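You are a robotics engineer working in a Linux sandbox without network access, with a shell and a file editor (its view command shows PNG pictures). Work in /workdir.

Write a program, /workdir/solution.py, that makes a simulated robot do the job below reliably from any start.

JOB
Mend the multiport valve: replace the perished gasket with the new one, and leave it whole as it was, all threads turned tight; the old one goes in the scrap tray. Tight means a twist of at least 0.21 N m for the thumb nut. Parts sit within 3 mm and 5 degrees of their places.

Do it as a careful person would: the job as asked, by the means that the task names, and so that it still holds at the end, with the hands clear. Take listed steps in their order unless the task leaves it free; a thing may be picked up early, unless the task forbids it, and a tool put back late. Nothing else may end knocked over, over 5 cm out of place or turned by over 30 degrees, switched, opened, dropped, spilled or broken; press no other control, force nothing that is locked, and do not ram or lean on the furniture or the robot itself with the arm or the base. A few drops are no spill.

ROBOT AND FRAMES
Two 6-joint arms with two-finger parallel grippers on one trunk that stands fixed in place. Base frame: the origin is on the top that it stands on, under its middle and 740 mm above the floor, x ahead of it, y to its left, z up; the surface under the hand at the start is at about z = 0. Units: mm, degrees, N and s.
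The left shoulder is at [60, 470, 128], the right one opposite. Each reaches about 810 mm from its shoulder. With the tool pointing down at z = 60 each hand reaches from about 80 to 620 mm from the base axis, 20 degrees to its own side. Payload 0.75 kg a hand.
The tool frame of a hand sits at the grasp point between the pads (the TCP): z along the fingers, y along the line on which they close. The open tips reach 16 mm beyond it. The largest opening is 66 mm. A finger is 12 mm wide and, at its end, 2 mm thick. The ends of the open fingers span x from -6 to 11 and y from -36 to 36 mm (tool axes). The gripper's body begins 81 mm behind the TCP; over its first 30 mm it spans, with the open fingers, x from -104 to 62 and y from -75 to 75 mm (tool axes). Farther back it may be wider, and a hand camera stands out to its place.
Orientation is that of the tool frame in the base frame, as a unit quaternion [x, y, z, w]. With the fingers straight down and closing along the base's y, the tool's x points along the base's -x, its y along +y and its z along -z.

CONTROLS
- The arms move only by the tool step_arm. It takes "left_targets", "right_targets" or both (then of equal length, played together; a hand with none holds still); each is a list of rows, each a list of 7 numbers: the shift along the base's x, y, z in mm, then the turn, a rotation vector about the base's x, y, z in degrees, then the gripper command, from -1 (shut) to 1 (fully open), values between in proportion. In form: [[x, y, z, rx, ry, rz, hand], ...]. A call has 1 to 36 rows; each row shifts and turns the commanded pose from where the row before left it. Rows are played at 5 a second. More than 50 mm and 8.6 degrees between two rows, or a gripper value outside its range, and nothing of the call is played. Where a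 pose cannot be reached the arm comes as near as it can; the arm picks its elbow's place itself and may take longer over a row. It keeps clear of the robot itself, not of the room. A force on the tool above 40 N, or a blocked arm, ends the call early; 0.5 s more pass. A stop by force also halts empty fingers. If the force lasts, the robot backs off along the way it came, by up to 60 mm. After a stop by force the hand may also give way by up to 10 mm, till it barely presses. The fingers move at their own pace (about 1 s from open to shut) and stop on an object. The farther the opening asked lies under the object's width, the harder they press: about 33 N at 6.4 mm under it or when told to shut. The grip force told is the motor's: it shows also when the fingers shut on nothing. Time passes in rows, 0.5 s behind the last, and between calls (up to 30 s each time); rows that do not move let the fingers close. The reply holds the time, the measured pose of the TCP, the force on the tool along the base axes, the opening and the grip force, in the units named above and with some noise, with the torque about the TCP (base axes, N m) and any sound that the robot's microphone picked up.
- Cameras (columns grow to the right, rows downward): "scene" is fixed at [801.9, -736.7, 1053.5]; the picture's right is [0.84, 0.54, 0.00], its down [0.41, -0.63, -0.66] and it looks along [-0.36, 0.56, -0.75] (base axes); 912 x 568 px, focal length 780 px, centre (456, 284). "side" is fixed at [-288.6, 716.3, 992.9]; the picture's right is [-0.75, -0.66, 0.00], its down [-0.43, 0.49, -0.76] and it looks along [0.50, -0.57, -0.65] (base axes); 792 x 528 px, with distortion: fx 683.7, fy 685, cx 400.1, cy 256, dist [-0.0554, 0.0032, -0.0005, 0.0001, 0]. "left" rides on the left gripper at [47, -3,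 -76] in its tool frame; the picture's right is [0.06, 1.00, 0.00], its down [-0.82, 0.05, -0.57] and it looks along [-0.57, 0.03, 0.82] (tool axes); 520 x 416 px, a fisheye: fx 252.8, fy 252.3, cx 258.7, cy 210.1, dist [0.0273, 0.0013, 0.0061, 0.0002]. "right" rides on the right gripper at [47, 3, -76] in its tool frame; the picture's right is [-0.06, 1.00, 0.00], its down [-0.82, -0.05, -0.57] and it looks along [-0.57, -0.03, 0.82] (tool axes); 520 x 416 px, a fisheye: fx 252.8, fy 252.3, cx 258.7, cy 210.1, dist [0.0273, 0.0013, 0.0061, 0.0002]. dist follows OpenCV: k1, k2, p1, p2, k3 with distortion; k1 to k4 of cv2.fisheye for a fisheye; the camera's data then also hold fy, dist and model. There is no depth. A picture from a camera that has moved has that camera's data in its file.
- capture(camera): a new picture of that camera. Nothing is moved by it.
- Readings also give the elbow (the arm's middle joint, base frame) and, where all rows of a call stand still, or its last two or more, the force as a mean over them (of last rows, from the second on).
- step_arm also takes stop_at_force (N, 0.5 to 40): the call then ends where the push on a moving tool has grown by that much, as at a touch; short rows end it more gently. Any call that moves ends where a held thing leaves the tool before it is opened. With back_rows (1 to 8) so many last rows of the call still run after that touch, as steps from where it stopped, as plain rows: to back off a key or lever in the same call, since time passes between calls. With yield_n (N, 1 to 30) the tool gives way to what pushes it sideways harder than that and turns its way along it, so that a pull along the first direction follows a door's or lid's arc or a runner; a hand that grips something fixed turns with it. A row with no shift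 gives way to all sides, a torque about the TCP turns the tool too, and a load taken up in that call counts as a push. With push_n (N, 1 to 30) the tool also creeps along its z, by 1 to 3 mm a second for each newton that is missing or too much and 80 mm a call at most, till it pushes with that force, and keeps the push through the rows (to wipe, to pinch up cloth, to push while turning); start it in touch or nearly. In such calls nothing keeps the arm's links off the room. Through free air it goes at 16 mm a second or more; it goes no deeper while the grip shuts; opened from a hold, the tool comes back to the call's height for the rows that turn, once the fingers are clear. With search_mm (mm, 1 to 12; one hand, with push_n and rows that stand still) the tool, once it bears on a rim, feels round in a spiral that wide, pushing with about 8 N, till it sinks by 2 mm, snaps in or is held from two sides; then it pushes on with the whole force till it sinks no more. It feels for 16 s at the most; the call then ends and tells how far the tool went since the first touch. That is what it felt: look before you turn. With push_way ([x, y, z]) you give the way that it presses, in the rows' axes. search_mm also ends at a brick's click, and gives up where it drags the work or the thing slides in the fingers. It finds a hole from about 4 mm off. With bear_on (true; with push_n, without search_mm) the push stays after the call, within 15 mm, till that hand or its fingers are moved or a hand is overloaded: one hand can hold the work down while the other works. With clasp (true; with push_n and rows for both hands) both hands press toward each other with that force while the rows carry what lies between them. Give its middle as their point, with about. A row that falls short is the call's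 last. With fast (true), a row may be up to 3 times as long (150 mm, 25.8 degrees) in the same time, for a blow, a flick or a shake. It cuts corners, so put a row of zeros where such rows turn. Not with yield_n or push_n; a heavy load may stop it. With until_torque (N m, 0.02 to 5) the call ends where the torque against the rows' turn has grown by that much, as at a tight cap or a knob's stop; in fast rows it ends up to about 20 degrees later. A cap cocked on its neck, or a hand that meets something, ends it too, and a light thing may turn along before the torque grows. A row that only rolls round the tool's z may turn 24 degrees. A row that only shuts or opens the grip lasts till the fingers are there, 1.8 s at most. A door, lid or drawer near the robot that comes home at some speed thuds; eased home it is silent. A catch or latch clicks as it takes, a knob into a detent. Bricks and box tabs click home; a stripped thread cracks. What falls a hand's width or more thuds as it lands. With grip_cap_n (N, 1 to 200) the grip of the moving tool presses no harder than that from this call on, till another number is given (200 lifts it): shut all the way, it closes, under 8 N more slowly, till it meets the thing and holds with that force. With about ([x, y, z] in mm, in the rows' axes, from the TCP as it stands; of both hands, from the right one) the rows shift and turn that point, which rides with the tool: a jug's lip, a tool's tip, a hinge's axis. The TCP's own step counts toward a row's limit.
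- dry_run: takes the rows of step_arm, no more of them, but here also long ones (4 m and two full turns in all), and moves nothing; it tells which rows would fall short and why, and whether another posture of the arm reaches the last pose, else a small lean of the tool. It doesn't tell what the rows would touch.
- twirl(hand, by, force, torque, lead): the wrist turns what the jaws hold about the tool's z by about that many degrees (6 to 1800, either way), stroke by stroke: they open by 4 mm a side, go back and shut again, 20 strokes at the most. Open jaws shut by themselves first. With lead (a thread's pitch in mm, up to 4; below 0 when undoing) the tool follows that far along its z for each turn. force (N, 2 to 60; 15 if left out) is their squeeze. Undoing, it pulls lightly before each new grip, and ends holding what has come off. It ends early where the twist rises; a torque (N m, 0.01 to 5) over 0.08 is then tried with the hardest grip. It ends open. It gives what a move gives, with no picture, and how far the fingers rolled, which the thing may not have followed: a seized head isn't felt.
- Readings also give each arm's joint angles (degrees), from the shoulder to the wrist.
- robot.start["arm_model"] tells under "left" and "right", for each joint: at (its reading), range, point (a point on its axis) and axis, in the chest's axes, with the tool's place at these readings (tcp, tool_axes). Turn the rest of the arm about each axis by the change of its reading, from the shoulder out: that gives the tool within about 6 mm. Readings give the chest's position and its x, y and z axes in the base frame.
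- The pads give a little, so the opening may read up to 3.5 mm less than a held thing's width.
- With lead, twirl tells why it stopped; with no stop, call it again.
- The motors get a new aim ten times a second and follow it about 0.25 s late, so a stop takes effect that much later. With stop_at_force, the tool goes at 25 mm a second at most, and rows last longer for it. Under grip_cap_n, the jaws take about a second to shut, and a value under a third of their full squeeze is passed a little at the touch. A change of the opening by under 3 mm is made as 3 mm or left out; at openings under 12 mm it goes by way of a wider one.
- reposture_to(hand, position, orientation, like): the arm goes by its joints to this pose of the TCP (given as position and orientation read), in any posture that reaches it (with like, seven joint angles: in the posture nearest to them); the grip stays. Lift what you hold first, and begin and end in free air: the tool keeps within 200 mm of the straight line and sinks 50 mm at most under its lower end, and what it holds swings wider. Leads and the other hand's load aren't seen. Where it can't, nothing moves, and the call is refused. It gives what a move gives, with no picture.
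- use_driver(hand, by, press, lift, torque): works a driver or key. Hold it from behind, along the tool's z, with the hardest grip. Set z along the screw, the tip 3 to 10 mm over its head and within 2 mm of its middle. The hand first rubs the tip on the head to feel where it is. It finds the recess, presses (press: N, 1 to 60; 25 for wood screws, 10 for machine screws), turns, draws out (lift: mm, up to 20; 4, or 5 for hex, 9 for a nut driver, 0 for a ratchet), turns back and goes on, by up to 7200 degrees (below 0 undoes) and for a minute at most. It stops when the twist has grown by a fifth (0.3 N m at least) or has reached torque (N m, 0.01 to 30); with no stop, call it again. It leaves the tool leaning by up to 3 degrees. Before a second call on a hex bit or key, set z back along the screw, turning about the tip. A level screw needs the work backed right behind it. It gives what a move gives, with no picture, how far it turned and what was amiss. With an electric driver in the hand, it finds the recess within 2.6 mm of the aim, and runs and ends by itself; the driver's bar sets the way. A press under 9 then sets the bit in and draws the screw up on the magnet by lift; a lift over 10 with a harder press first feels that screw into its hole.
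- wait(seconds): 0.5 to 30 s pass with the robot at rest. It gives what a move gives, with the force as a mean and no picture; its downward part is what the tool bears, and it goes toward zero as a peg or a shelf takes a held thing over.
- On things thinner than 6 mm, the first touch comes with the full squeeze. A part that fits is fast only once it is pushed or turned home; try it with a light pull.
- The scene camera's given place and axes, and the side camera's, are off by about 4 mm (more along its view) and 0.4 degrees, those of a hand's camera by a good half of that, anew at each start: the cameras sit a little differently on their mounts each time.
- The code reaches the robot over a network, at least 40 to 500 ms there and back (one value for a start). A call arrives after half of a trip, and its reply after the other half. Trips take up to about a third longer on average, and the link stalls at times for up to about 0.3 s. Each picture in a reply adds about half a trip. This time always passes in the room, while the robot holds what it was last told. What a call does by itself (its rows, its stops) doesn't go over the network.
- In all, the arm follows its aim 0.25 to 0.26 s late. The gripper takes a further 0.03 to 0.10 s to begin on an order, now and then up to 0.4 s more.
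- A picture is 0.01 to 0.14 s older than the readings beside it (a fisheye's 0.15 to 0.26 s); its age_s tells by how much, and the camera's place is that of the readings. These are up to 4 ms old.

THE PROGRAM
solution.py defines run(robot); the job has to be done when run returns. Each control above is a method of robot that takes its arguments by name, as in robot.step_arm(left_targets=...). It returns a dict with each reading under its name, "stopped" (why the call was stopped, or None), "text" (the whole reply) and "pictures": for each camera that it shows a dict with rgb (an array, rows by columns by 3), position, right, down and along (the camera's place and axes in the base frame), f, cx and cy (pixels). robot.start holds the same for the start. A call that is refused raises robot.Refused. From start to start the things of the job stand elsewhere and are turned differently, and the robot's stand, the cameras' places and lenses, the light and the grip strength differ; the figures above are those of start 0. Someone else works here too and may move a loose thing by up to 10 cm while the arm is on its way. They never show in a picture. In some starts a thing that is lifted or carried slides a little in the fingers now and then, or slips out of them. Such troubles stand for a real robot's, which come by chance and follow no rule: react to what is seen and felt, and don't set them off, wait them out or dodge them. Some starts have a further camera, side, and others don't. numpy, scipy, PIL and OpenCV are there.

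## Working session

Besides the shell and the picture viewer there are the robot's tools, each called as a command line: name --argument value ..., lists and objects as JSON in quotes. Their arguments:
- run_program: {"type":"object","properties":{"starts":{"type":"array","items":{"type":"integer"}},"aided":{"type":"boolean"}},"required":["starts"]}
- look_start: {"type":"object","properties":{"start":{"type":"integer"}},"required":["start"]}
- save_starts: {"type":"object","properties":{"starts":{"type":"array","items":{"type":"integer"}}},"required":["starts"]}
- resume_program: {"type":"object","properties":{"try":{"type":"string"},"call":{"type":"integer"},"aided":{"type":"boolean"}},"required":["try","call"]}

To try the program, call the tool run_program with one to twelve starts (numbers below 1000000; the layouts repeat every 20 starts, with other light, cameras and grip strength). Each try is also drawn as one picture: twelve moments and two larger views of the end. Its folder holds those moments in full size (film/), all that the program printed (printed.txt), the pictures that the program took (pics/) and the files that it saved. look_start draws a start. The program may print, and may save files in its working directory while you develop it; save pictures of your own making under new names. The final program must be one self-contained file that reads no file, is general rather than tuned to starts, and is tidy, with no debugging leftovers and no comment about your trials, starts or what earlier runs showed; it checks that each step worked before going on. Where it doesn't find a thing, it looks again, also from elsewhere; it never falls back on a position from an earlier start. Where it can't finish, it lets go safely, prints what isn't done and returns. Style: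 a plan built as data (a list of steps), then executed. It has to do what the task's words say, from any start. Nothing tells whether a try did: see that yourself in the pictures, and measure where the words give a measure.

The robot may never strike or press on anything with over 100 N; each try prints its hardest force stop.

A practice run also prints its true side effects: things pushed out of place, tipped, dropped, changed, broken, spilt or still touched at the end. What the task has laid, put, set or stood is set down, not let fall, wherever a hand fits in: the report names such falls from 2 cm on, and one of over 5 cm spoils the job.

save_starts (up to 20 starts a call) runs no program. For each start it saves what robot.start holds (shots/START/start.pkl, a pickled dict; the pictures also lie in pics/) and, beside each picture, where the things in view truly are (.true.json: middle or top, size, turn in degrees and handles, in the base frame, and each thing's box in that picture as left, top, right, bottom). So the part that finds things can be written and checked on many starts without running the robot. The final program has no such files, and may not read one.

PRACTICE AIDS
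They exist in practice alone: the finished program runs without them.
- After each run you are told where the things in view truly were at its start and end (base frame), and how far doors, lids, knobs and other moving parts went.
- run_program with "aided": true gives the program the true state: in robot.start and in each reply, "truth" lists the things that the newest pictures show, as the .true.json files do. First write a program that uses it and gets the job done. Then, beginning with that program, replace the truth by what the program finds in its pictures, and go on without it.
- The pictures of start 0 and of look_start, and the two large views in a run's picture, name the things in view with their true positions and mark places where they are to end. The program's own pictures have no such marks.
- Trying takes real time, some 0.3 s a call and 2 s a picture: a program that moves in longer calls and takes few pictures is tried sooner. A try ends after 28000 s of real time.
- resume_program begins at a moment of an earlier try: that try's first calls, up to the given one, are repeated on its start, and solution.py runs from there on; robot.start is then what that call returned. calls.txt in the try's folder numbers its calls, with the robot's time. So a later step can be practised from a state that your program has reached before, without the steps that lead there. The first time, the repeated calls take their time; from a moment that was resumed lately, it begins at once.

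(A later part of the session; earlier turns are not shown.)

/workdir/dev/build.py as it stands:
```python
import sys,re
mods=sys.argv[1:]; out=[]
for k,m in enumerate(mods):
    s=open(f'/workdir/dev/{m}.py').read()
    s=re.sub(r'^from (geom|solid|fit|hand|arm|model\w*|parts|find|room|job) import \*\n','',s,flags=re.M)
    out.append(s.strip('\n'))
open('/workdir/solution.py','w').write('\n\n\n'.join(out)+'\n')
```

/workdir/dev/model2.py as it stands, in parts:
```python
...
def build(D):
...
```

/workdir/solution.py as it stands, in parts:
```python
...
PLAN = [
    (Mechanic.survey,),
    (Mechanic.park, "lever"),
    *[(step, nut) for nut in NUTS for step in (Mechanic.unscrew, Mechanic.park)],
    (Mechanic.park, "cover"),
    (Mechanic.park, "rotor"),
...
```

```bash
cd /workdir/dev; head -c 28000 job.py
```

```text
from room import *


# ---------------------------------------------------------------- looking

DOUBTS = {"seated": (0.8, 0.8, 0.4, 0.3, 0.3, 1.5), "loose": (4, 4, 1.5, 0.7, 0.7, 4),
          "astray": (4, 4, 4, 4, 4, 4), "held": (2.5, 0.4, 2.5, 0.2, 4, 2)}
OUTLOOKS = [(170, 240), (380, 240), (330, 450)]  # places on each arm's side from which the bench is seen


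def convincing(thing, expected):
    """Whether a fit is to be believed: the farther it is from the expected pose, the more edges have to bear it out."""
    return thing.seen > 15 and thing.support > 0.37 + 0.03 * min(norm(twist(inv(expected) @ thing.T)), 6)


class Scout:
    """Moves the hands about and keeps the room's record true to what their cameras show."""

    def __init__(self, robot):
        self.robot, self.view, self.arms = robot, None, [Arm(robot, side) for side in ("left", "right")]
        self.room, self.busy = Room(self.arms), None
        self.parts, self.body = self.room.parts, self.room.parts["body"]

    def travel(self, arm, q):
        """Take an arm to these joint angles, once the other is out of its way."""
        if self.busy not in (None, arm):
            self.retire(self.busy)
        self.busy = arm
        arm.follow(self.room.route(arm, q), rest=2)

    def retire(self, arm):
        self.travel(arm, arm.solve(pose((290, 490 * arm.outward, 260)) @ DOWN))
        self.busy = None

    def visit(self, arm, point, away, roll=0.0):
        """Point the hand at a place from that far away, if it can be done."""
        q = self.room.vantage(arm, point, away, roll)
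        if q is not None:
            arm.opening = 0.0 if arm.load else OPEN
            self.travel(arm, q)
        return q is not None

    def known(self):
        """The parts whose looks and places are known."""
        return [part for part in self.parts.values() if part.state != "lost" and part.name != "leaflet"]

    def model(self, arm, part, T, times=1):
        """A part at a pose, ready to be fitted with so many times the doubt that its state leaves."""
        doubt = None if part.state == "fixed" else times * np.array(DOUBTS[part.state])
        return Thing(part.kind.solids, T, doubt, pivot=inv(T) @ arm.T @ arm.pads if part is arm.load else part.kind.middle(T))

    def refit(self, arm, part, things):
        """Seek farther for a part that fits badly; for a load, through every way in which it may have swung."""
        others = [Thing(other.solids, other.T, None, False) for other in things.values() if other is not things[part]]
        swings = range(-140, 141, 20) if part is arm.load and things[part].support < 0.55 else ()
        tries = [self.model(arm, part, T, 3) for T in [arm.T @ arm.swung(angle) for angle in swings] or [part.T]]
        for thing in tries:
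            fit(self.view, [thing, *others], None, (30, 22, 16, 10, 6, 4, 2.5, 2))
        say("wide", part.name, things[part].support, *(f"{t.seen}/{t.support:.2f}" for t in tries))  # DEV
        best = max(tries + [things[part]], key=lambda thing: thing.seen * thing.support ** 2)
        return best if best.support > things[part].support + 0.2 else things[part]

    def look(self, arm, target=None, rough=False):
        """Fit what is near the hand to a new picture, and give the parts that are where they were thought to be.

        The valve's body corrects the arm's readings; the poses of the target and of the load are renewed.
        """
        view = self.view = arm.view()
        if arm.load:
            arm.load.T = arm.T @ arm.hold
        note_view(self, arm)  # DEV
        things = {part: self.model(arm, part, part.T) for part in self.known() if norm((part.T - view.T)[:2, 3]) < 330}
        if not any(thing.edges for thing in things.values()):
            return set()
        doubt, reaches = [2, 2, 2, 0.7, 0.7, 0.7], (10, 6, 4, 2.5, 2)
        if rough:
            bounds = self.body.T[:2, 3:] + [-70, 70]
            shown = candidates(view, VALVE.solids, VALVE.paints, [yaw_of(self.body.T)], bounds, 1)[0][0]
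            view.T = self.body.T @ inv(shown) @ view.T
            doubt, reaches = [12, 12, 8, 4, 4, 4], (16, 12, 8, 5, 3, 2)
        fit(view, list(things.values()), doubt, reaches, inv(arm.mount))
        for part in things.keys() & {target, arm.load}:
            if things[part].support < 0.7:
                things[part] = self.refit(arm, part, things)
        seen = {part for part, thing in things.items() if convincing(thing, part.T)}
        before = arm.T  # DEV
        if self.body in seen and things[self.body].seen > 60:
            arm.learn(view.T @ inv(arm.mount), view.covariance)
        shift = arm.T @ arm.mount @ inv(view.T)
        note_look(self, arm, things, shift, before, target)  # DEV
        view.T = arm.T @ arm.mount
        for part in seen & {target, arm.load}:
            part.T = shift @ things[part].T
        if arm.load in seen:
            arm.hold = inv(arm.T) @ arm.load.T
        for part in things.keys() - {target}:
            if part.state == "loose" and things[part].due > 30 and things[part].support < 0.2:
                say("gone?", part.name, things[part].due, things[part].support)  # DEV
                self.spot(part, part.T[:3, 3])
        return seen

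    def seat_of(self, part):
        return self.body.T @ SEATS[part.name]

    def misfit(self, part, seat):
        """How far a part is from its seat: sideways, upward, tilted and turned."""
        d = inv(seat) @ part.T
        return norm(d[:2, 3]), d[2, 3], tilt_of(d), wrap(yaw_of(d), part.kind.period) if part.kind.period else 0.0

    def spot(self, part, aim):
        """Look in the last picture for a lost part round a place: on the table, on the valve and in its seat."""
        view, kind = self.view, part.kind
        known = [other for other in self.known() if other is not part]
        for other in self.room.standing(part):
            if other.kind is kind or other.name == "leaflet":
                view.hide(apply(other.T, other.kind.shell))
        guessed = [guess for level in ((0, 12) if kind.packing else (0,))
                   for guess in guesses(view, kind, aim[:2, None] + [-170, 170], level)]
        at_valve = part.name in SEATS and norm(part.T[:2, 3] - self.body.T[:2, 3]) < 200
        if at_valve:
            seat = raised(self.seat_of(part), min(part.turns, THREAD))
            guessed += [(seat, 0.5), (pose(seat[:3, 3], part.T[:3, :3]), 0.5)]
            for level in (seat[2, 3] + 12, 107 if self.parts["cover"].state == "seated" else 80):
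                guessed += guesses(view, kind, self.body.T[:2, 3:] + [-90, 90], level, 2)
        thing = find(view, kind, guessed, [Thing(other.kind.solids, other.T, None, False) for other in known])
        note_spot(self, part, thing)  # DEV
        if thing is None:
            return False
        part.T, part.state = thing.T, "loose" if apply(thing.T, kind.shell)[:, 2].min() < 15 else "astray"
        if at_valve and part.name in NUTS:
            aside, up, tilt, _ = self.misfit(part, self.seat_of(part))
            if aside < 3 and abs(up) < THREAD + 3 and tilt < 6:
                part.state, part.turns = "seated", up
        if kind.packing and 6 < part.T[2, 3] < 20:
            self.parts["card"].T, self.parts["card"].state = flat(*part.T[:2, 3]), "fixed"
        return True

    def locate(self, part):
        """Look for a lost part round where it was last, then all over the bench."""
        last = part.T[:3, 3] * [1, 1, 0]
        aims = [last] + [last + polar(110, angle) for angle in (45, 135, 225, 315)]
        aims += [np.array([x, side * y, 0.0]) for side in (1, -1) for x, y in OUTLOOKS]
        for aim in aims:
            arms = [arm for arm in self.arms if arm.load] or sorted(self.arms, key=lambda a: norm(aim - a.shoulder))
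            for arm in arms:
                if self.visit(arm, aim, 240):
                    self.look(arm)
                    if self.spot(part, aim):
                        return
                    break
        raise Trouble(f"the {part.name} is not to be found")

    def find_valve(self):
        def views():
            for camera in ("scene", "side"):
                if camera in self.robot.start["pictures"]:
                    yield View(self.robot.capture(camera=camera)["pictures"][camera])
            for arm in self.arms:
                if self.visit(arm, (220, 40 * arm.outward, 0), 330):
                    yield arm.view()

        for view in views():
            valve = find(view, VALVE, guesses(view, VALVE, BENCH))
            if valve:
                self.body.T, self.body.state = flat(*valve.T[:2, 3], 0, yaw_of(valve.T)), "fixed"
                for name in SEATS.keys() - {"new gasket"}:
                    self.parts[name].T, self.parts[name].state = self.body.T @ SEATS[name], "seated"
                return
        raise Trouble("the valve is not to be found")

    def find_camera(self, arm):
        """Learn how a camera sits on its hand, from pictures of the fingers before several backgrounds."""
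        shots = [(View(self.robot.start["pictures"][arm.side]), OPEN)]
        for roll in (70, -70, 140, 0):
            shots.append((arm.view(), arm.gap))
            arm.mount, share = fit_mount(shots, mount_of(arm.side))
            say("mount", twist(inv(mount_of(arm.side)) @ arm.mount), share)  # DEV
            if share > 0.7:
                return
            self.visit(arm, (290, 400 * arm.outward, 0), 260, roll)
        raise Trouble(f"the {arm.side} camera does not show its fingers")

    def calibrate(self, arm):
        """Learn the error of an arm's readings from three views of the valve."""
        count = 0
        for away, roll in ((130, 0), (90, 80), (60, -80), (110, 130), (80, -130), (160, 40)):
            if count < 3 and self.visit(arm, raised(self.body.T, 148)[:3, 3], away, roll):
                count += self.body in self.look(arm, rough=not count)
        if count < 3:
            raise Trouble(f"the {arm.side} camera does not show the valve")

    def recentre(self, arm):
        """Put down to the first sight of the valve what an arm has taken for the shift of its stand."""
        for part in self.room.standing(self.parts["robot"]):
            part.T = flat(*-arm.error[6:8]) @ part.T
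        arm.error[6:8] = 0

    def survey(self):
        """Find the valve, tune both arms on it, and map the rest of the bench."""
        for arm in self.arms:
            self.busy = None
            self.retire(arm)
            self.find_camera(arm)
        self.find_valve()
        for arm in self.arms:
            self.calibrate(arm)
            if arm is self.arms[0]:
                self.recentre(arm)
            for x, y in OUTLOOKS:
                aim = np.array([x, y * arm.outward, 0.0])
                if self.visit(arm, aim, 300):
                    self.look(arm)
                    self.room.floor.add(self.view)
                    for name in ("new gasket", "tray"):
                        if self.parts[name].state == "lost":
                            self.spot(self.parts[name], aim)
        leaflet = self.room.floor.leaflet()
        if leaflet is not None:
            self.parts["leaflet"].T, self.parts["leaflet"].state = leaflet, "fixed"
        for name in ("new gasket", "tray"):
            if self.parts[name].state == "lost":
                self.locate(self.parts[name])


# ---------------------------------------------------------------- handling

TIGHT = 0.38  # N m at the wrist, which leaves well over the twist asked for once its friction is taken off
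FIRM = 0.31   # N m that will do if the pads slip before that
SWUNG = 14.0  # degrees by which a load may swing in the fingers before it is put down and taken anew


class Spanner:
    """A hand round a thumb nut. It keeps count of how many turns the nut is from tight."""

    def __init__(self, arm, nut, seat, grasp, yaw):
        self.arm, self.nut, self.seat, self.grasp, self.yaw = arm, nut, seat, grasp, yaw

    def pose(self, yaw, turns):
        return self.seat @ flat(0, 0, np.clip(turns, 0, THREAD), yaw) @ self.grasp

    def swing(self, to, opening, **options):
        """Go round the nut to a yaw; with shut fingers the nut turns too."""
        arm, nut, shut, start = self.arm, self.nut, not opening, self.yaw
        yaws = np.linspace(start, to, int(abs(to - start) / 8) + 2)[1:]
        if shut and arm.opening:
            arm.settle(self.pose(start, nut.turns), 2.0, 3.0)
        arm.opening = opening
        stopped = arm.follow(arm.trace([self.pose(yaw, nut.turns + shut * (yaw - start) / 360) for yaw in yaws]),
                             touching=shut, **options)
        middle = (start + to) / 2
        self.yaw = middle + wrap(yaw_of(inv(self.seat) @ arm.T @ inv(self.grasp)) - middle)
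        nut.turns += shut * (self.yaw - start) / 360
        note_swing(self, shut, stopped)  # DEV
        if shut and abs(arm.gap - nut.kind.width) > 4:
            raise Trouble(f"the fingers have lost {nut.name}")
        return stopped


class Mechanic(Scout):
    """The steps of the job. Each starts from the room as it is, so it can be tried again."""

    def approach(self, part, ways):
        """Bring an open hand over a part, and see that the part is still there.

        The grasp is to serve for the first of the ways that can be gone; each gives an arm's goals for the part.
        """
        for _ in range(5):
            if part.state == "lost":
                self.locate(part)
            choice = next(filter(None, (self.room.choose(part, goals) for goals in ways)), None)
            if choice is None:
                raise Trouble(f"no grasp takes the {part.name} to its place")
            arm, grasp, q = choice
            arm.opening, was = part.kind.opening, part.T
            self.travel(arm, q)
            if part not in self.look(arm, part):
                part.state = "lost"
            elif norm(twist(inv(was) @ part.T)) < 10:
                return arm, grasp
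        raise Trouble(f"the {part.name} does not stay in sight")

    def take(self, arm, part, grasp):
        """Go down to a part and shut the fingers on it."""
        arm.move(raised(part.T @ grasp, 2), rest=1)
        arm.settle(part.T @ grasp, 0.9, 1.3)
        arm.relax()
        arm.grip(0.0)
        note_arm(self, arm, "took", part)  # DEV
        if not 0.8 * part.kind.width - 1 < arm.gap < 1.05 * part.kind.width + 1.3:
            raise Trouble(f"the fingers missed the {part.name}")
        squared = twist(inv(arm.T) @ part.T @ grasp) * [1, 0, 1, 0, 1, 1]
        arm.load, arm.grasp, arm.hold, part.state = part, grasp, nudge(squared) @ inv(grasp), "held"

    def pick(self, part, ways):
        """Take a part and lift it, with a pull that grows by steps till it comes away."""
        arm, grasp = self.approach(part, ways)
        state = part.state
        self.take(arm, part, grasp)
        low = arm.T
        for pull in (6, 11, 16, 22):
            arm.move(raised(low, pull), 3.0, 1, touching=True)
            if arm.T[2, 3] - low[2, 3] > 3.5:
                arm.move(raised(low, part.kind.lift), 5.0)
                if part.kind.hang:
                    arm.rise(part.kind.hang)
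                return self.check_load(arm)
        self.release(arm, state)
        if part.name in NUTS:
            part.state, part.turns = "seated", THREAD - 0.8
        raise Trouble(f"the {part.name} does not come away")

    def check_load(self, arm, in_the_open=True):
        """See how the load lies in the fingers now. Close to its seat it may be hard to see."""
        part = arm.load
        if arm.gap < 0.5 * part.kind.width:
            raise Trouble(f"the {part.name} has slipped out")
        if part not in self.look(arm) and in_the_open:
            raise Trouble(f"the {part.name} is not seen in the fingers")
        if part.kind.hang and abs(arm.swing) > SWUNG:
            raise Trouble(f"the {part.name} has swung in the fingers")

    def carry(self, part, goals):
        """Bring a part over one of its goals; where no grasp serves for that, by way of the table."""
        relays = [partial(self.room.spots, part, rest) for rest in part.kind.stages or part.kind.rests]
        ways = [lambda arm: goals(arm) if tilt_of(part.T) < 60 else [], *relays]
        for _ in range(6):
            if part.state != "held":
                self.pick(part, ways)
            arm = self.busy
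            options = ((way, self.room.deliver(arm, part, inv(arm.hold), way(arm), 0.3)) for way in ways)
            way, found = next((option for option in options if option[1]), (None, None))
            if found is None:
                break
            self.travel(arm, arm.lifted(found[1], part.kind.hang))
            self.check_load(arm)
            if way not in relays:
                return arm, found[0]
            self.set_down(arm, found[0])
        raise Trouble(f"the {part.name} cannot be taken to its place")

    def height(self, arm, goal):
        return (arm.T @ arm.hold)[2, 3] - goal[2, 3]

    def sink(self, arm, goal, start, end):
        """Lower the load between two heights over its goal, in short steps; tell whether it came to bear."""
        behind = 0.0
        for height in np.linspace(start, end, int(np.ceil((start - end) / 2.2)) + 1)[1:]:
            arm.move(raised(goal, height) @ inv(arm.hold), 2.3, 1, touching=True)
            note_sink(self, arm, goal, height)  # DEV
            before, behind = behind, self.height(arm, goal) - height
            if (behind > 3.2 and behind > before + 1.2 > 2.2) or (behind > 1 and arm.borne > 19):
                return True
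        return False

    def release(self, arm, state="loose"):
        """Let go of the load, and see from above how it has come to lie."""
        part = arm.load
        arm.relax()
        part.T, part.state, arm.load = arm.T @ arm.hold, state, None
        arm.grip(part.kind.opening)
        arm.move(raised(arm.T, 36), 6.0)
        if part not in self.look(arm, part):
            part.state = "lost"

    def set_down(self, arm, goal):
        part = arm.load
        arm.move(raised(goal, 5) @ inv(arm.hold), rest=1)
        if not self.sink(arm, goal, 5, -12) or self.height(arm, goal) > 5:
            raise Trouble(f"the {part.name} does not come to stand")
        self.release(arm)
        if part.state == "lost" or tilt_of(goal) > 15:
            part.state = "lost"
            self.locate(part)

    def lay(self, arm):
        """Put down a load that has swung in the fingers."""
        poses = self.room.draw(arm)
        self.travel(arm, arm.solve(raised(poses[0], 30)))
        arm.move(raised(poses[0], 16), 5.0, 1)
        self.sink(arm, poses[0] @ arm.hold, 16, -8)
        offsets = np.linspace(arm.T[2, 3] - poses[0][2, 3] - 1, 0, len(poses))
        arm.follow(arm.trace([raised(T, offset) for T, offset in zip(poses, offsets)]), touching=True)
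        arm.hold = arm.swung(-arm.swing)
        self.release(arm)

    def let_go(self, arm):
        """Lower a load, however it lies in the fingers, till it bears on a free spot, and open them."""
        if not any(self.visit(arm, group[0][:3, 3], 125) for group in self.room.spots(arm.load, UPRIGHT, arm)):
            raise Trouble(f"there is no place to lay the {arm.load.name} down")
        self.sink(arm, raised(arm.T @ arm.hold, -125), 125, 0)
        self.release(arm)

    def enter(self, arm, goal, mouth):
        """Line the load up over a height at which it enters something, and lower it in; if it bears, feel for the way."""
        for _ in range(4):
            if self.height(arm, goal) < mouth + 1:
                arm.move(raised(arm.T, mouth + 4 - self.height(arm, goal)), 3.0, 1)
            arm.move(raised(goal, mouth + 4) @ inv(arm.hold), 6.0)
            self.check_load(arm, False)
            arm.settle(raised(goal, mouth + 2.5) @ inv(arm.hold), 0.5, 1.3, arm.hold[:3, 3])
            self.sink(arm, goal, mouth + 2.5, mouth - 6)
            if self.height(arm, goal) > mouth - 2.5:
                arm.relax()
                arm.press(5, 3, search_mm=4)
            if self.height(arm, goal) < mouth - 2.5 and norm((arm.T @ arm.hold - goal)[:2, 3]) < 4:
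                return
        raise Trouble(f"the {arm.load.name} does not go in")

    def reach_round(self, nut):
        """Put an open hand round a nut. Gives its spanner, the ends of its strokes and the pose by which it came."""
        seat = self.seat_of(nut)
        sweep = self.room.sweep(nut, seat)
        if sweep is None:
            raise Trouble(f"{nut.name} cannot be turned")
        arm, grasp, (lo, hi) = sweep
        yaw = (lo + hi) / 2
        spanner = Spanner(arm, nut, seat, grasp, yaw)
        stroke = spanner.pose(yaw, nut.turns)
        for lean in sum(LEANS, ()):
            entry = stroke @ pose((0, 0, nut.kind.pad), turn("y", lean)) @ pose((0, 0, -nut.kind.pad))
            q = self.room.reach(arm, nut, entry)
            if q is not None:
                arm.opening = nut.kind.opening
                self.travel(arm, q)
                if nut not in self.look(arm, nut) or self.misfit(nut, seat)[0] > 4:
                    nut.state = "lost"
                    raise Trouble(f"{nut.name} is not on its stud")
                arm.move(entry, rest=1)
                if lean:
                    arm.move(stroke, rest=1)
                return spanner, lo, hi, inv(stroke) @ entry
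        raise Trouble(f"the hand cannot get round {nut.name}")

    def leave(self, spanner, yaw, entry):
        arm, nut = spanner.arm, spanner.nut
        arm.relax()
        spanner.swing(yaw, nut.kind.opening)
        nut.T = raised(spanner.seat, np.clip(nut.turns, 0, THREAD))
        entry = spanner.pose(yaw, nut.turns) @ entry
        arm.move(entry, rest=0)
        arm.move(raised(entry, 34), 6.0)

    # -- the steps

    def unscrew(self, name):
        nut = self.parts[name]
        if nut.state == "lost":
            self.locate(nut)
        if nut.state != "seated" or nut.turns > THREAD:
            return
        spanner, lo, hi, entry = self.reach_round(nut)
        for _ in range(int(8 * 360 / (hi - lo)) + 2):
            if nut.turns < THREAD + 0.35:
                spanner.swing(lo, nut.kind.opening)
                spanner.swing(min(hi, lo + 360 * (THREAD + 0.5 - nut.turns)), 0.0, grip_cap_n=200)
        self.leave(spanner, (lo + hi) / 2, entry)

    def park(self, name):
        part = self.parts[name]
        if name in NUTS:
            self.unscrew(name)
        if part.state != "loose" or part.T[2, 3] > 10 or tilt_of(part.T) > 15:
            self.set_down(*self.carry(part, partial(self.room.spots, part, part.kind.rests[0])))

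    def scrap(self, name):
        part, tray = self.parts[name], self.parts["tray"]

        def goals(_):
            return [[flat(*tray.T[:2, 3], 4, yaw) for yaw in range(0, 360, 15)]]

        for _ in range(3):
            if tray.state == "lost":
                self.locate(tray)
            arm, goal = self.carry(part, goals)
            if tray not in self.look(arm, tray):
                tray.state = "lost"
            elif norm(tray.T[:2, 3] - goal[:2, 3]) < 12:
                self.set_down(arm, pose((*tray.T[:2, 3], 4), goal[:3, :3]))
                if norm(part.T[:2, 3] - tray.T[:2, 3]) < 30:
                    return
        raise Trouble(f"the {name} is not in the tray")

    def fit_in(self, name):
        part = self.parts[name]
        part.turns = THREAD if name in NUTS else 0.0
        seat = raised(self.seat_of(part), part.turns)
        if name == "lever":
            seat[:2, 3] = self.parts["rotor"].T[:2, 3]
        period = part.kind.period
        yaws = [period * round(yaw_of(inv(seat) @ part.T) / period)] if period else range(0, 360, 15)
        arm, goal = self.carry(part, lambda _: [[seat @ flat(0, 0, 0, yaw) for yaw in yaws]])
        for mouth in part.kind.mouths:
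            self.enter(arm, goal, mouth)
        arm.heard = ""
        if self.height(arm, goal) > 4:
            arm.move(raised(goal, 3) @ inv(arm.hold), 3.0, 1, touching=True)
        self.sink(arm, goal, self.height(arm, goal), -5)
        for force in (14, 20, 28):
            if name == "lever" and "snap" not in arm.heard:
                arm.press(force, 14)
                note_sink(self, arm, goal, force)  # DEV
        snapped = "snap" in arm.heard
        self.check_load(arm, False)
        say("held misfit", name, *self.misfit(part, seat))  # DEV
        if not snapped and norm(self.misfit(part, seat)[:2]) > 4.5:
            raise Trouble(f"the {name} has not gone down into its place")
        self.release(arm)
        aside, up, tilt, yaw = self.misfit(part, seat)
        say("misfit", name, aside, up, tilt, yaw, snapped)  # DEV
        sits = snapped and abs(up) < 5 if name == "lever" else abs(up) < 2.4 and tilt < 3 and abs(yaw) < 3.5
        if part.state == "lost" or aside > 2.4 or not sits:
            if name == "lever":
                self.park(name)
                self.align("rotor")
            raise Trouble(f"the {name} does not sit in its place")
        part.T, part.state = seat @ flat(0, 0, 0, yaw_of(inv(seat) @ part.T)), "seated"

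    def screw(self, name):
        nut = self.parts[name]
        if nut.state == "lost":
            self.locate(nut)
        if nut.state != "seated":
            self.fit_in(name)
        spanner, lo, hi, entry = self.reach_round(nut)
        arm, tight, firm = spanner.arm, False, 0
        for _ in range(int(9 * 360 / (hi - lo)) + 4):
            spanner.swing(hi, nut.kind.opening)
            if spanner.swing(lo, 0.0, grip_cap_n=24, until_torque=0.2) or -arm.wrist_torque > 0.2:
                for _ in range(6):
                    if not tight and spanner.yaw > lo + 4:
                        spanner.swing(max(lo, spanner.yaw - 9), 0.0, grip_cap_n=200)
                        firm += -arm.wrist_torque > FIRM
                        tight = -arm.wrist_torque > TIGHT or firm > 4
            if tight:
                break
        self.leave(spanner, (lo + hi) / 2, entry)
        nut.state = "loose"
        seen = nut in self.look(arm, nut)
        nut.state = "seated"
        up = self.misfit(nut, spanner.seat)[1]
        say("screwed", name, nut.turns, up, tight)  # DEV
        if not (tight and seen and up < 2):
            nut.turns = np.clip(up, 0.0, THREAD)
            if tight and seen:
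                self.unscrew(name)
                nut.state = "loose"
            raise Trouble(f"{name} is not tight")

    def align(self, name):
        """Turn the rotor or the lever in its seat till it points as it did."""
        part = self.parts[name]
        seat = self.seat_of(part)
        for _ in range(4):
            arm, grasp = self.approach(part, [lambda _: [[seat]]])
            yaw = self.misfit(part, seat)[3]
            say("yaw", name, yaw)  # DEV
            if abs(yaw) < 2:
                return
            self.take(arm, part, grasp)
            arm.move(part.T @ flat(0, 0, 0, -yaw) @ inv(arm.hold), 4.0, touching=True)
            self.release(arm, "seated")
        raise Trouble(f"the {name} does not point as it did")

    def clear_hands(self):
        if self.busy:
            self.retire(self.busy)

    # -- troubles

    def recover(self):
        """After a trouble: note a load that is gone, free the fingers, back off, and put down a load that is awry."""
        arm = self.busy
        if arm is None:
            return
        arm.relax()
        if arm.load and arm.gap < 0.5 * arm.load.kind.width:
            arm.load.T, arm.load.state, arm.load = arm.T @ arm.hold, "lost", None
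        if not arm.load:
            arm.grip(min(OPEN, max(arm.opening, arm.gap + 14 * (not arm.opening))))
        hang = arm.load.kind.hang if arm.load else 0.0
        if arm.T[2, 3] < 230:
            arm.rise(36 + hang)
        if arm.load and arm.load not in self.look(arm):
            self.let_go(arm)
        elif hang and abs(arm.swing) > SWUNG:
```

```bash
cd /workdir/dev; tail -c +28001 job.py; echo ------; cat harness.py devrun.py
```

```text
            self.lay(arm)

    def attempt(self, step, *names):
        """Try a step a few times; tell whether it was done."""
        for tries in range(5):
            try:
                if tries:
                    self.recover()
                step(self, *names)
                return True
            except (Trouble, self.robot.Refused) as trouble:
                print(f"{step.__name__} {' '.join(names)}: {trouble}")
        return False

    def unload(self):
        if self.busy and self.busy.load:
            self.let_go(self.busy)

    def give_up(self):
        """Put down what is held and take the hands away."""
        for step in (Mechanic.recover, Mechanic.unload, Mechanic.clear_hands):
            self.attempt(step)


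PLAN = [
    (Mechanic.survey,),
    (Mechanic.park, "lever"),
    *[(step, nut) for nut in NUTS for step in (Mechanic.unscrew, Mechanic.park)],
    (Mechanic.park, "cover"),
    (Mechanic.park, "rotor"),
    (Mechanic.scrap, "old gasket"),
    (Mechanic.fit_in, "new gasket"),
    (Mechanic.fit_in, "rotor"),
    (Mechanic.fit_in, "cover"),
    *[(step, nut) for nut in NUTS for step in (Mechanic.fit_in, Mechanic.screw)],
    (Mechanic.align, "rotor"),
    (Mechanic.fit_in, "lever"),
    (Mechanic.align, "lever"),
    (Mechanic.clear_hands,),
]


def run(robot):
    mechanic = Mechanic(robot)
    for done, step in enumerate(PLAN):
        if not mechanic.attempt(*step):
            mechanic.give_up()
            print("Not done:", "; ".join(" ".join([action.__name__, *names]) for action, *names in PLAN[done:]))
            return
    print("The valve is whole again, with the new gasket in it; the old one is in the tray.")
------


# DEV harness
import pickle as _pickle, builtins as _builtins, traceback as _tb
np.set_printoptions(suppress=True, precision=1, linewidth=200)
_LOG, _TXT = [], []
def say(*a):
    _TXT.append(' '.join(f'{x:.2f}' if isinstance(x, float) else str(x) for x in a))
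class Spy:
    def __init__(s, robot):
        s.__dict__.update(r=robot, start=robot.start, Refused=robot.Refused, n=0, truth=robot.start.get('truth'), time=robot.start.get('time_s', 0))
    def __getattr__(s, name):
        def f(**k):
            try:
                r = getattr(s.r, name)(**k)
            except s.r.Refused as e:
                say('REFUSED', name, e); raise
            s.n += 1
            if r.get('truth') is not None: s.truth = r['truth']
            s.time = r.get('time_s', s.time)
            _LOG.append((name, k, r))
            if name not in ('capture', 'dry_run'):
                extra = [l for l in r['text'].split('\n') if l.split(':')[0] not in _KEYS and 'allow' not in l and 'mean force' not in l and not l.startswith('truth')]
                if extra or r['stopped']: say(f'  #{s.n} t={s.time}', name, extra, 'STOPPED ' + str(r['stopped']) if r['stopped'] else '')
            return r
        return f
_KEYS = {'time_s', 'chest position', 'chest axes'} | {h + '_' + k for h in ('left', 'right') for k in ('position', 'orientation', 'force', 'torque', 'finger_gap', 'finger_force', 'joint angles', 'elbow')}
def dump(robot, state=None):
    _pickle.dump((robot.start, _LOG), open('log.pkl', 'wb'))
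    open('say.txt', 'w').write('\n'.join(_TXT) + '\n')
    if state is not None: _pickle.dump(state, open('state.pkl', 'wb'))

import signal as _signal
class _Watchdog(BaseException): pass
def _bark(*a):
    _signal.alarm(20); raise _Watchdog('watchdog')
def watchdog(seconds):
    try:
        _signal.signal(_signal.SIGALRM, _bark); _signal.alarm(seconds)
    except ValueError:
        import threading, os
        t = threading.Timer(seconds, lambda: os._exit(3)); t.daemon = True; t.start()


# DEV runner
import time as _time, copy as _copy
TRUE = {'lever': ('selector lever', (-26, 0, 10)), 'cover': ('valve cover', (18, 0, 25)), 'rotor': ('valve rotor', (0, 0, 33)),
        'old gasket': ('perished gasket', (0, 0, 4)), 'new gasket': ('new gasket', (0, 0, 4)), 'tray': ('scrap tray', (0, 0, 16)),
        'leaflet': ('leaflet', (0, 0, 133)), **{n: ('thumb nut', (0, 0, 23)) for n in NUTS}}
_ROBOT = None
def truth_of(part, T=None):
    if not _ROBOT.truth or part.name not in TRUE: return ''
    name, off = TRUE[part.name]; T = part.T if T is None else T; c = apply(T, off)
    ts = sorted((t for t in _ROBOT.truth if t['name'] == name), key=lambda t: norm(np.array(t['centre']) - c))
    if not ts: return 'unseen'
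    t = ts[0]; return f"true {[int(x) for x in t['centre']]} y{wrap(t['yaw'] + 90):.0f} t{t['tilt']} err {c - np.array(t['centre'])}"
def _n(): return f'#{_ROBOT.n + BASE} t={_ROBOT.time:.0f}'
_VIEWS = {}
def note_view(job, arm):
    _VIEWS[_ROBOT.n + BASE] = dict(side=arm.side, T=arm.T, mount=arm.mount, gap=arm.gap, load=arm.load.name if arm.load else None, parts={n: (p.T.copy(), p.state) for n, p in job.parts.items()})
def note_look(job, arm, things, shift, before, target):
    say(_n(), 'look', arm.side, 'arm', twist(inv(before) @ arm.T), ' '.join(f'{p.name}:{t.seen}/{t.support:.2f}' for p, t in things.items() if t.seen or p in (target, arm.load)))
    for p in (target, arm.load):
        if p in things: say('      ', p.name, 'moved', twist(inv(p.T) @ shift @ things[p].T), 'at', (shift @ things[p].T)[:3, 3], f'y{yaw_of(things[p].T):.0f} t{tilt_of(things[p].T):.1f}', truth_of(p, shift @ things[p].T))
def note_spot(job, part, thing):
    say(_n(), 'spot', part.name, *((thing.T[:3, 3], f'y{yaw_of(thing.T):.0f} t{tilt_of(thing.T):.0f}', thing.seen, thing.support, thing.score, truth_of(part, thing.T)) if thing else ('none',)))
def note_arm(job, arm, what, part):
    say(_n(), what, part.name, arm.side, 'T', arm.T[:3, 3], f'head {heading(arm.T):.0f} lean {180 - tilt_of(arm.T):.0f}', 'q', arm.q.round(0), 'gap', arm.gap)
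def note_sink(job, arm, goal, height):
    d = arm.T @ arm.hold
    say(_n(), f'   sink {height:.1f}', d[:3, 3] - goal[:3, 3], 'F', arm.reply[arm.side + '_force'])
def note_swing(sp, shut, stopped):
    a = sp.arm
    say(_n(), f'   swing {"shut" if shut else "open"} yaw {sp.yaw:.0f} turns {sp.nut.turns:.2f} tq {-a.wrist_torque:.2f}', 'off', gap_between(a.T @ pose((0, 0, 6.5)), sp.pose(sp.yaw, sp.nut.turns) @ pose((0, 0, 6.5))), 'gap', a.gap, 'F', a.reply[a.side + '_force'], 'STOP' if stopped else '')
def _freeze(m):
    d = dict(busy=m.busy.side if m.busy else None, floor=(m.room.floor.bare.astype(np.float16), m.room.floor.paper.astype(np.float16)),
             parts={n: {k: v for k, v in p.__dict__.items() if k != 'kind'} for n, p in m.parts.items()},
             arms=[{k: (v.name if k == 'load' and v else v) for k, v in a.__dict__.items() if k not in ('robot', 'reply')} for a in m.arms])
    return _copy.deepcopy(d)
def _thaw(robot, d):
    m = Mechanic.__new__(Mechanic); m.robot = robot; m.arms = []
    for ad in d['arms']:
        a = Arm.__new__(Arm); a.__dict__.update(ad); a.robot = robot; m.arms.append(a)
        if 'left_position' in robot.start: a.read(robot.start)
    m.room = Room(m.arms); m.parts = m.room.parts; m.body = m.parts['body']
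    m.room.floor.bare, m.room.floor.paper = (x.astype(np.float32) for x in d['floor'])
    for n, pd in d['parts'].items(): m.parts[n].__dict__.update(pd)
    for a in m.arms: a.load = m.parts[a.load] if a.load else None
    m.busy = next((a for a in m.arms if a.side == d['busy']), None)
    return m
def print(*a): say('PRINT', *a); _builtins.print(*a)
BASE = 0
_RNG = np.random.default_rng(); _travel = Mechanic.travel; _DROPPED = set(); _STEP = [0]
def _dropping(self, arm, q):
    if not (DROP and arm.load and _STEP[0] not in _DROPPED and _RNG.random() < DROP.get(arm.load.name.rstrip(' 123'), 0)):
        return _travel(self, arm, q)
    _DROPPED.add(_STEP[0]); path = self.room.route(arm, q); k = int(_RNG.integers(1, len(path) + 1))
    aim = arm.command(arm.q + arm.lag); rows = []
    for j, p in enumerate(path[:k + 3] + path[-1:] * max(0, k + 3 - len(path))):
        new = arm.command(p); step = gap_between(aim, new); aim = new; n = int(max(norm(step[:3]) / 49, norm(step[3:]) / 8.5)) + 1
        rows += [[*map(float, step / n), -1.0 if j < k else (arm.load.kind.width + 9) / 33 - 1]] * n
    for j in range(0, len(rows), 36): arm.read(arm.robot.step_arm(**{arm.side + '_targets': rows[j:j + 36]}))
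    arm.lag = np.zeros(6); arm.grip(0.0)
    say(_n(), 'INJECT', arm.load.name, k, len(path), (arm.T @ arm.hold)[:3, 3], 'gap', arm.gap)
    raise Trouble('injected')
Mechanic.travel = _dropping
def run(robot):
    global _ROBOT, BASE
    watchdog(LIMIT); robot = _ROBOT = Spy(robot); states, first, t0 = {}, 0, _time.time()
    try:
        if RESUME:
            states = _pickle.load(open(f'/workdir/runs/{RESUME[0]}/state.pkl', 'rb')); first = RESUME[1]
            BASE = states[first]['call']; m = _thaw(robot, states[first]); states = {k: v for k, v in states.items() if isinstance(k, int) and k <= first}
            if PATCH:
                BASE = PATCH[0]; d = _pickle.load(open(f'/workdir/runs/{RESUME[0]}/state.pkl', 'rb'))['views'][PATCH[1]]
                for n, (T, s) in d['parts'].items(): m.parts[n].T, m.parts[n].state = T, s
                a = m.busy = next(a for a in m.arms if a.side == d['side'])
                a.load = m.parts[d['load']]; a.hold = inv(d['T']) @ a.load.T; a.grasp = inv(a.hold); a.opening = a.told = 0.0; a.lag = np.zeros(6)
                m.recover()
        else: m = Mechanic(robot)
        for k in range(first, min(LAST + 1, len(PLAN))):
            states[k] = dict(_freeze(m), call=robot.n + BASE); step = PLAN[k]; _STEP[0] = k
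            say(f'==== step {k} {step[0].__name__} {step[1:]} {_n()} real {_time.time() - t0:.0f} cpu {_time.process_time():.0f}')
            if not m.attempt(*step):
                m.give_up(); print('Not done from step', k); break
            if k == 0: say('V', m.body.T[:3, 3], yaw_of(m.body.T), 'leaflet', m.parts['leaflet'].state, m.room.floor.score, yaw_of(m.parts['leaflet'].T), truth_of(m.parts['leaflet']), [a.error for a in m.arms])
        else:
            states[k + 1] = dict(_freeze(m), call=robot.n + BASE); print('reached the end', _n(), f'real {_time.time() - t0:.0f}')
    except BaseException:
        say(_tb.format_exc()); _builtins.print('CRASH')
    finally:
        _signal.alarm(0); states['end'] = dict(_freeze(m), call=robot.n + BASE); states['views'] = _VIEWS; dump(robot, states)
```

```bash
cd /workdir; cat > dev/head.txt <<'EOF'
"""Mend the multiport valve: take it apart, change the gasket, and put it together again.

The things are known as solid models, which are found by their colours and fitted to the edges in the hand
cameras' pictures. The valve's body is the landmark by which the arms' readings are corrected. PLAN, at the end,
lists the steps; each checks its result, and is tried again from the room as it then is.
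"""
EOF
cat > dev/final.sh <<'EOF'
#!/bin/bash
cd /workdir
python3 dev/build.py geom solid fit hand parts find arm room job
(cat dev/head.txt; grep -v '# DEV$' solution.py) > /tmp/sol.py && mv /tmp/sol.py solution.py
python3 -c "import solution" && wc solution.py
awk 'length>125' solution.py | wc -l
EOF
chmod +x dev/final.sh; dev/final.sh; python3 -m pyflakes solution.py 2>&1 | head; grep -n "say(\|note_" solution.py; rm -rf __pycache__
```

```text
 1824 11637 89561 solution.py
1
python3.13: No module named pyflakes
```

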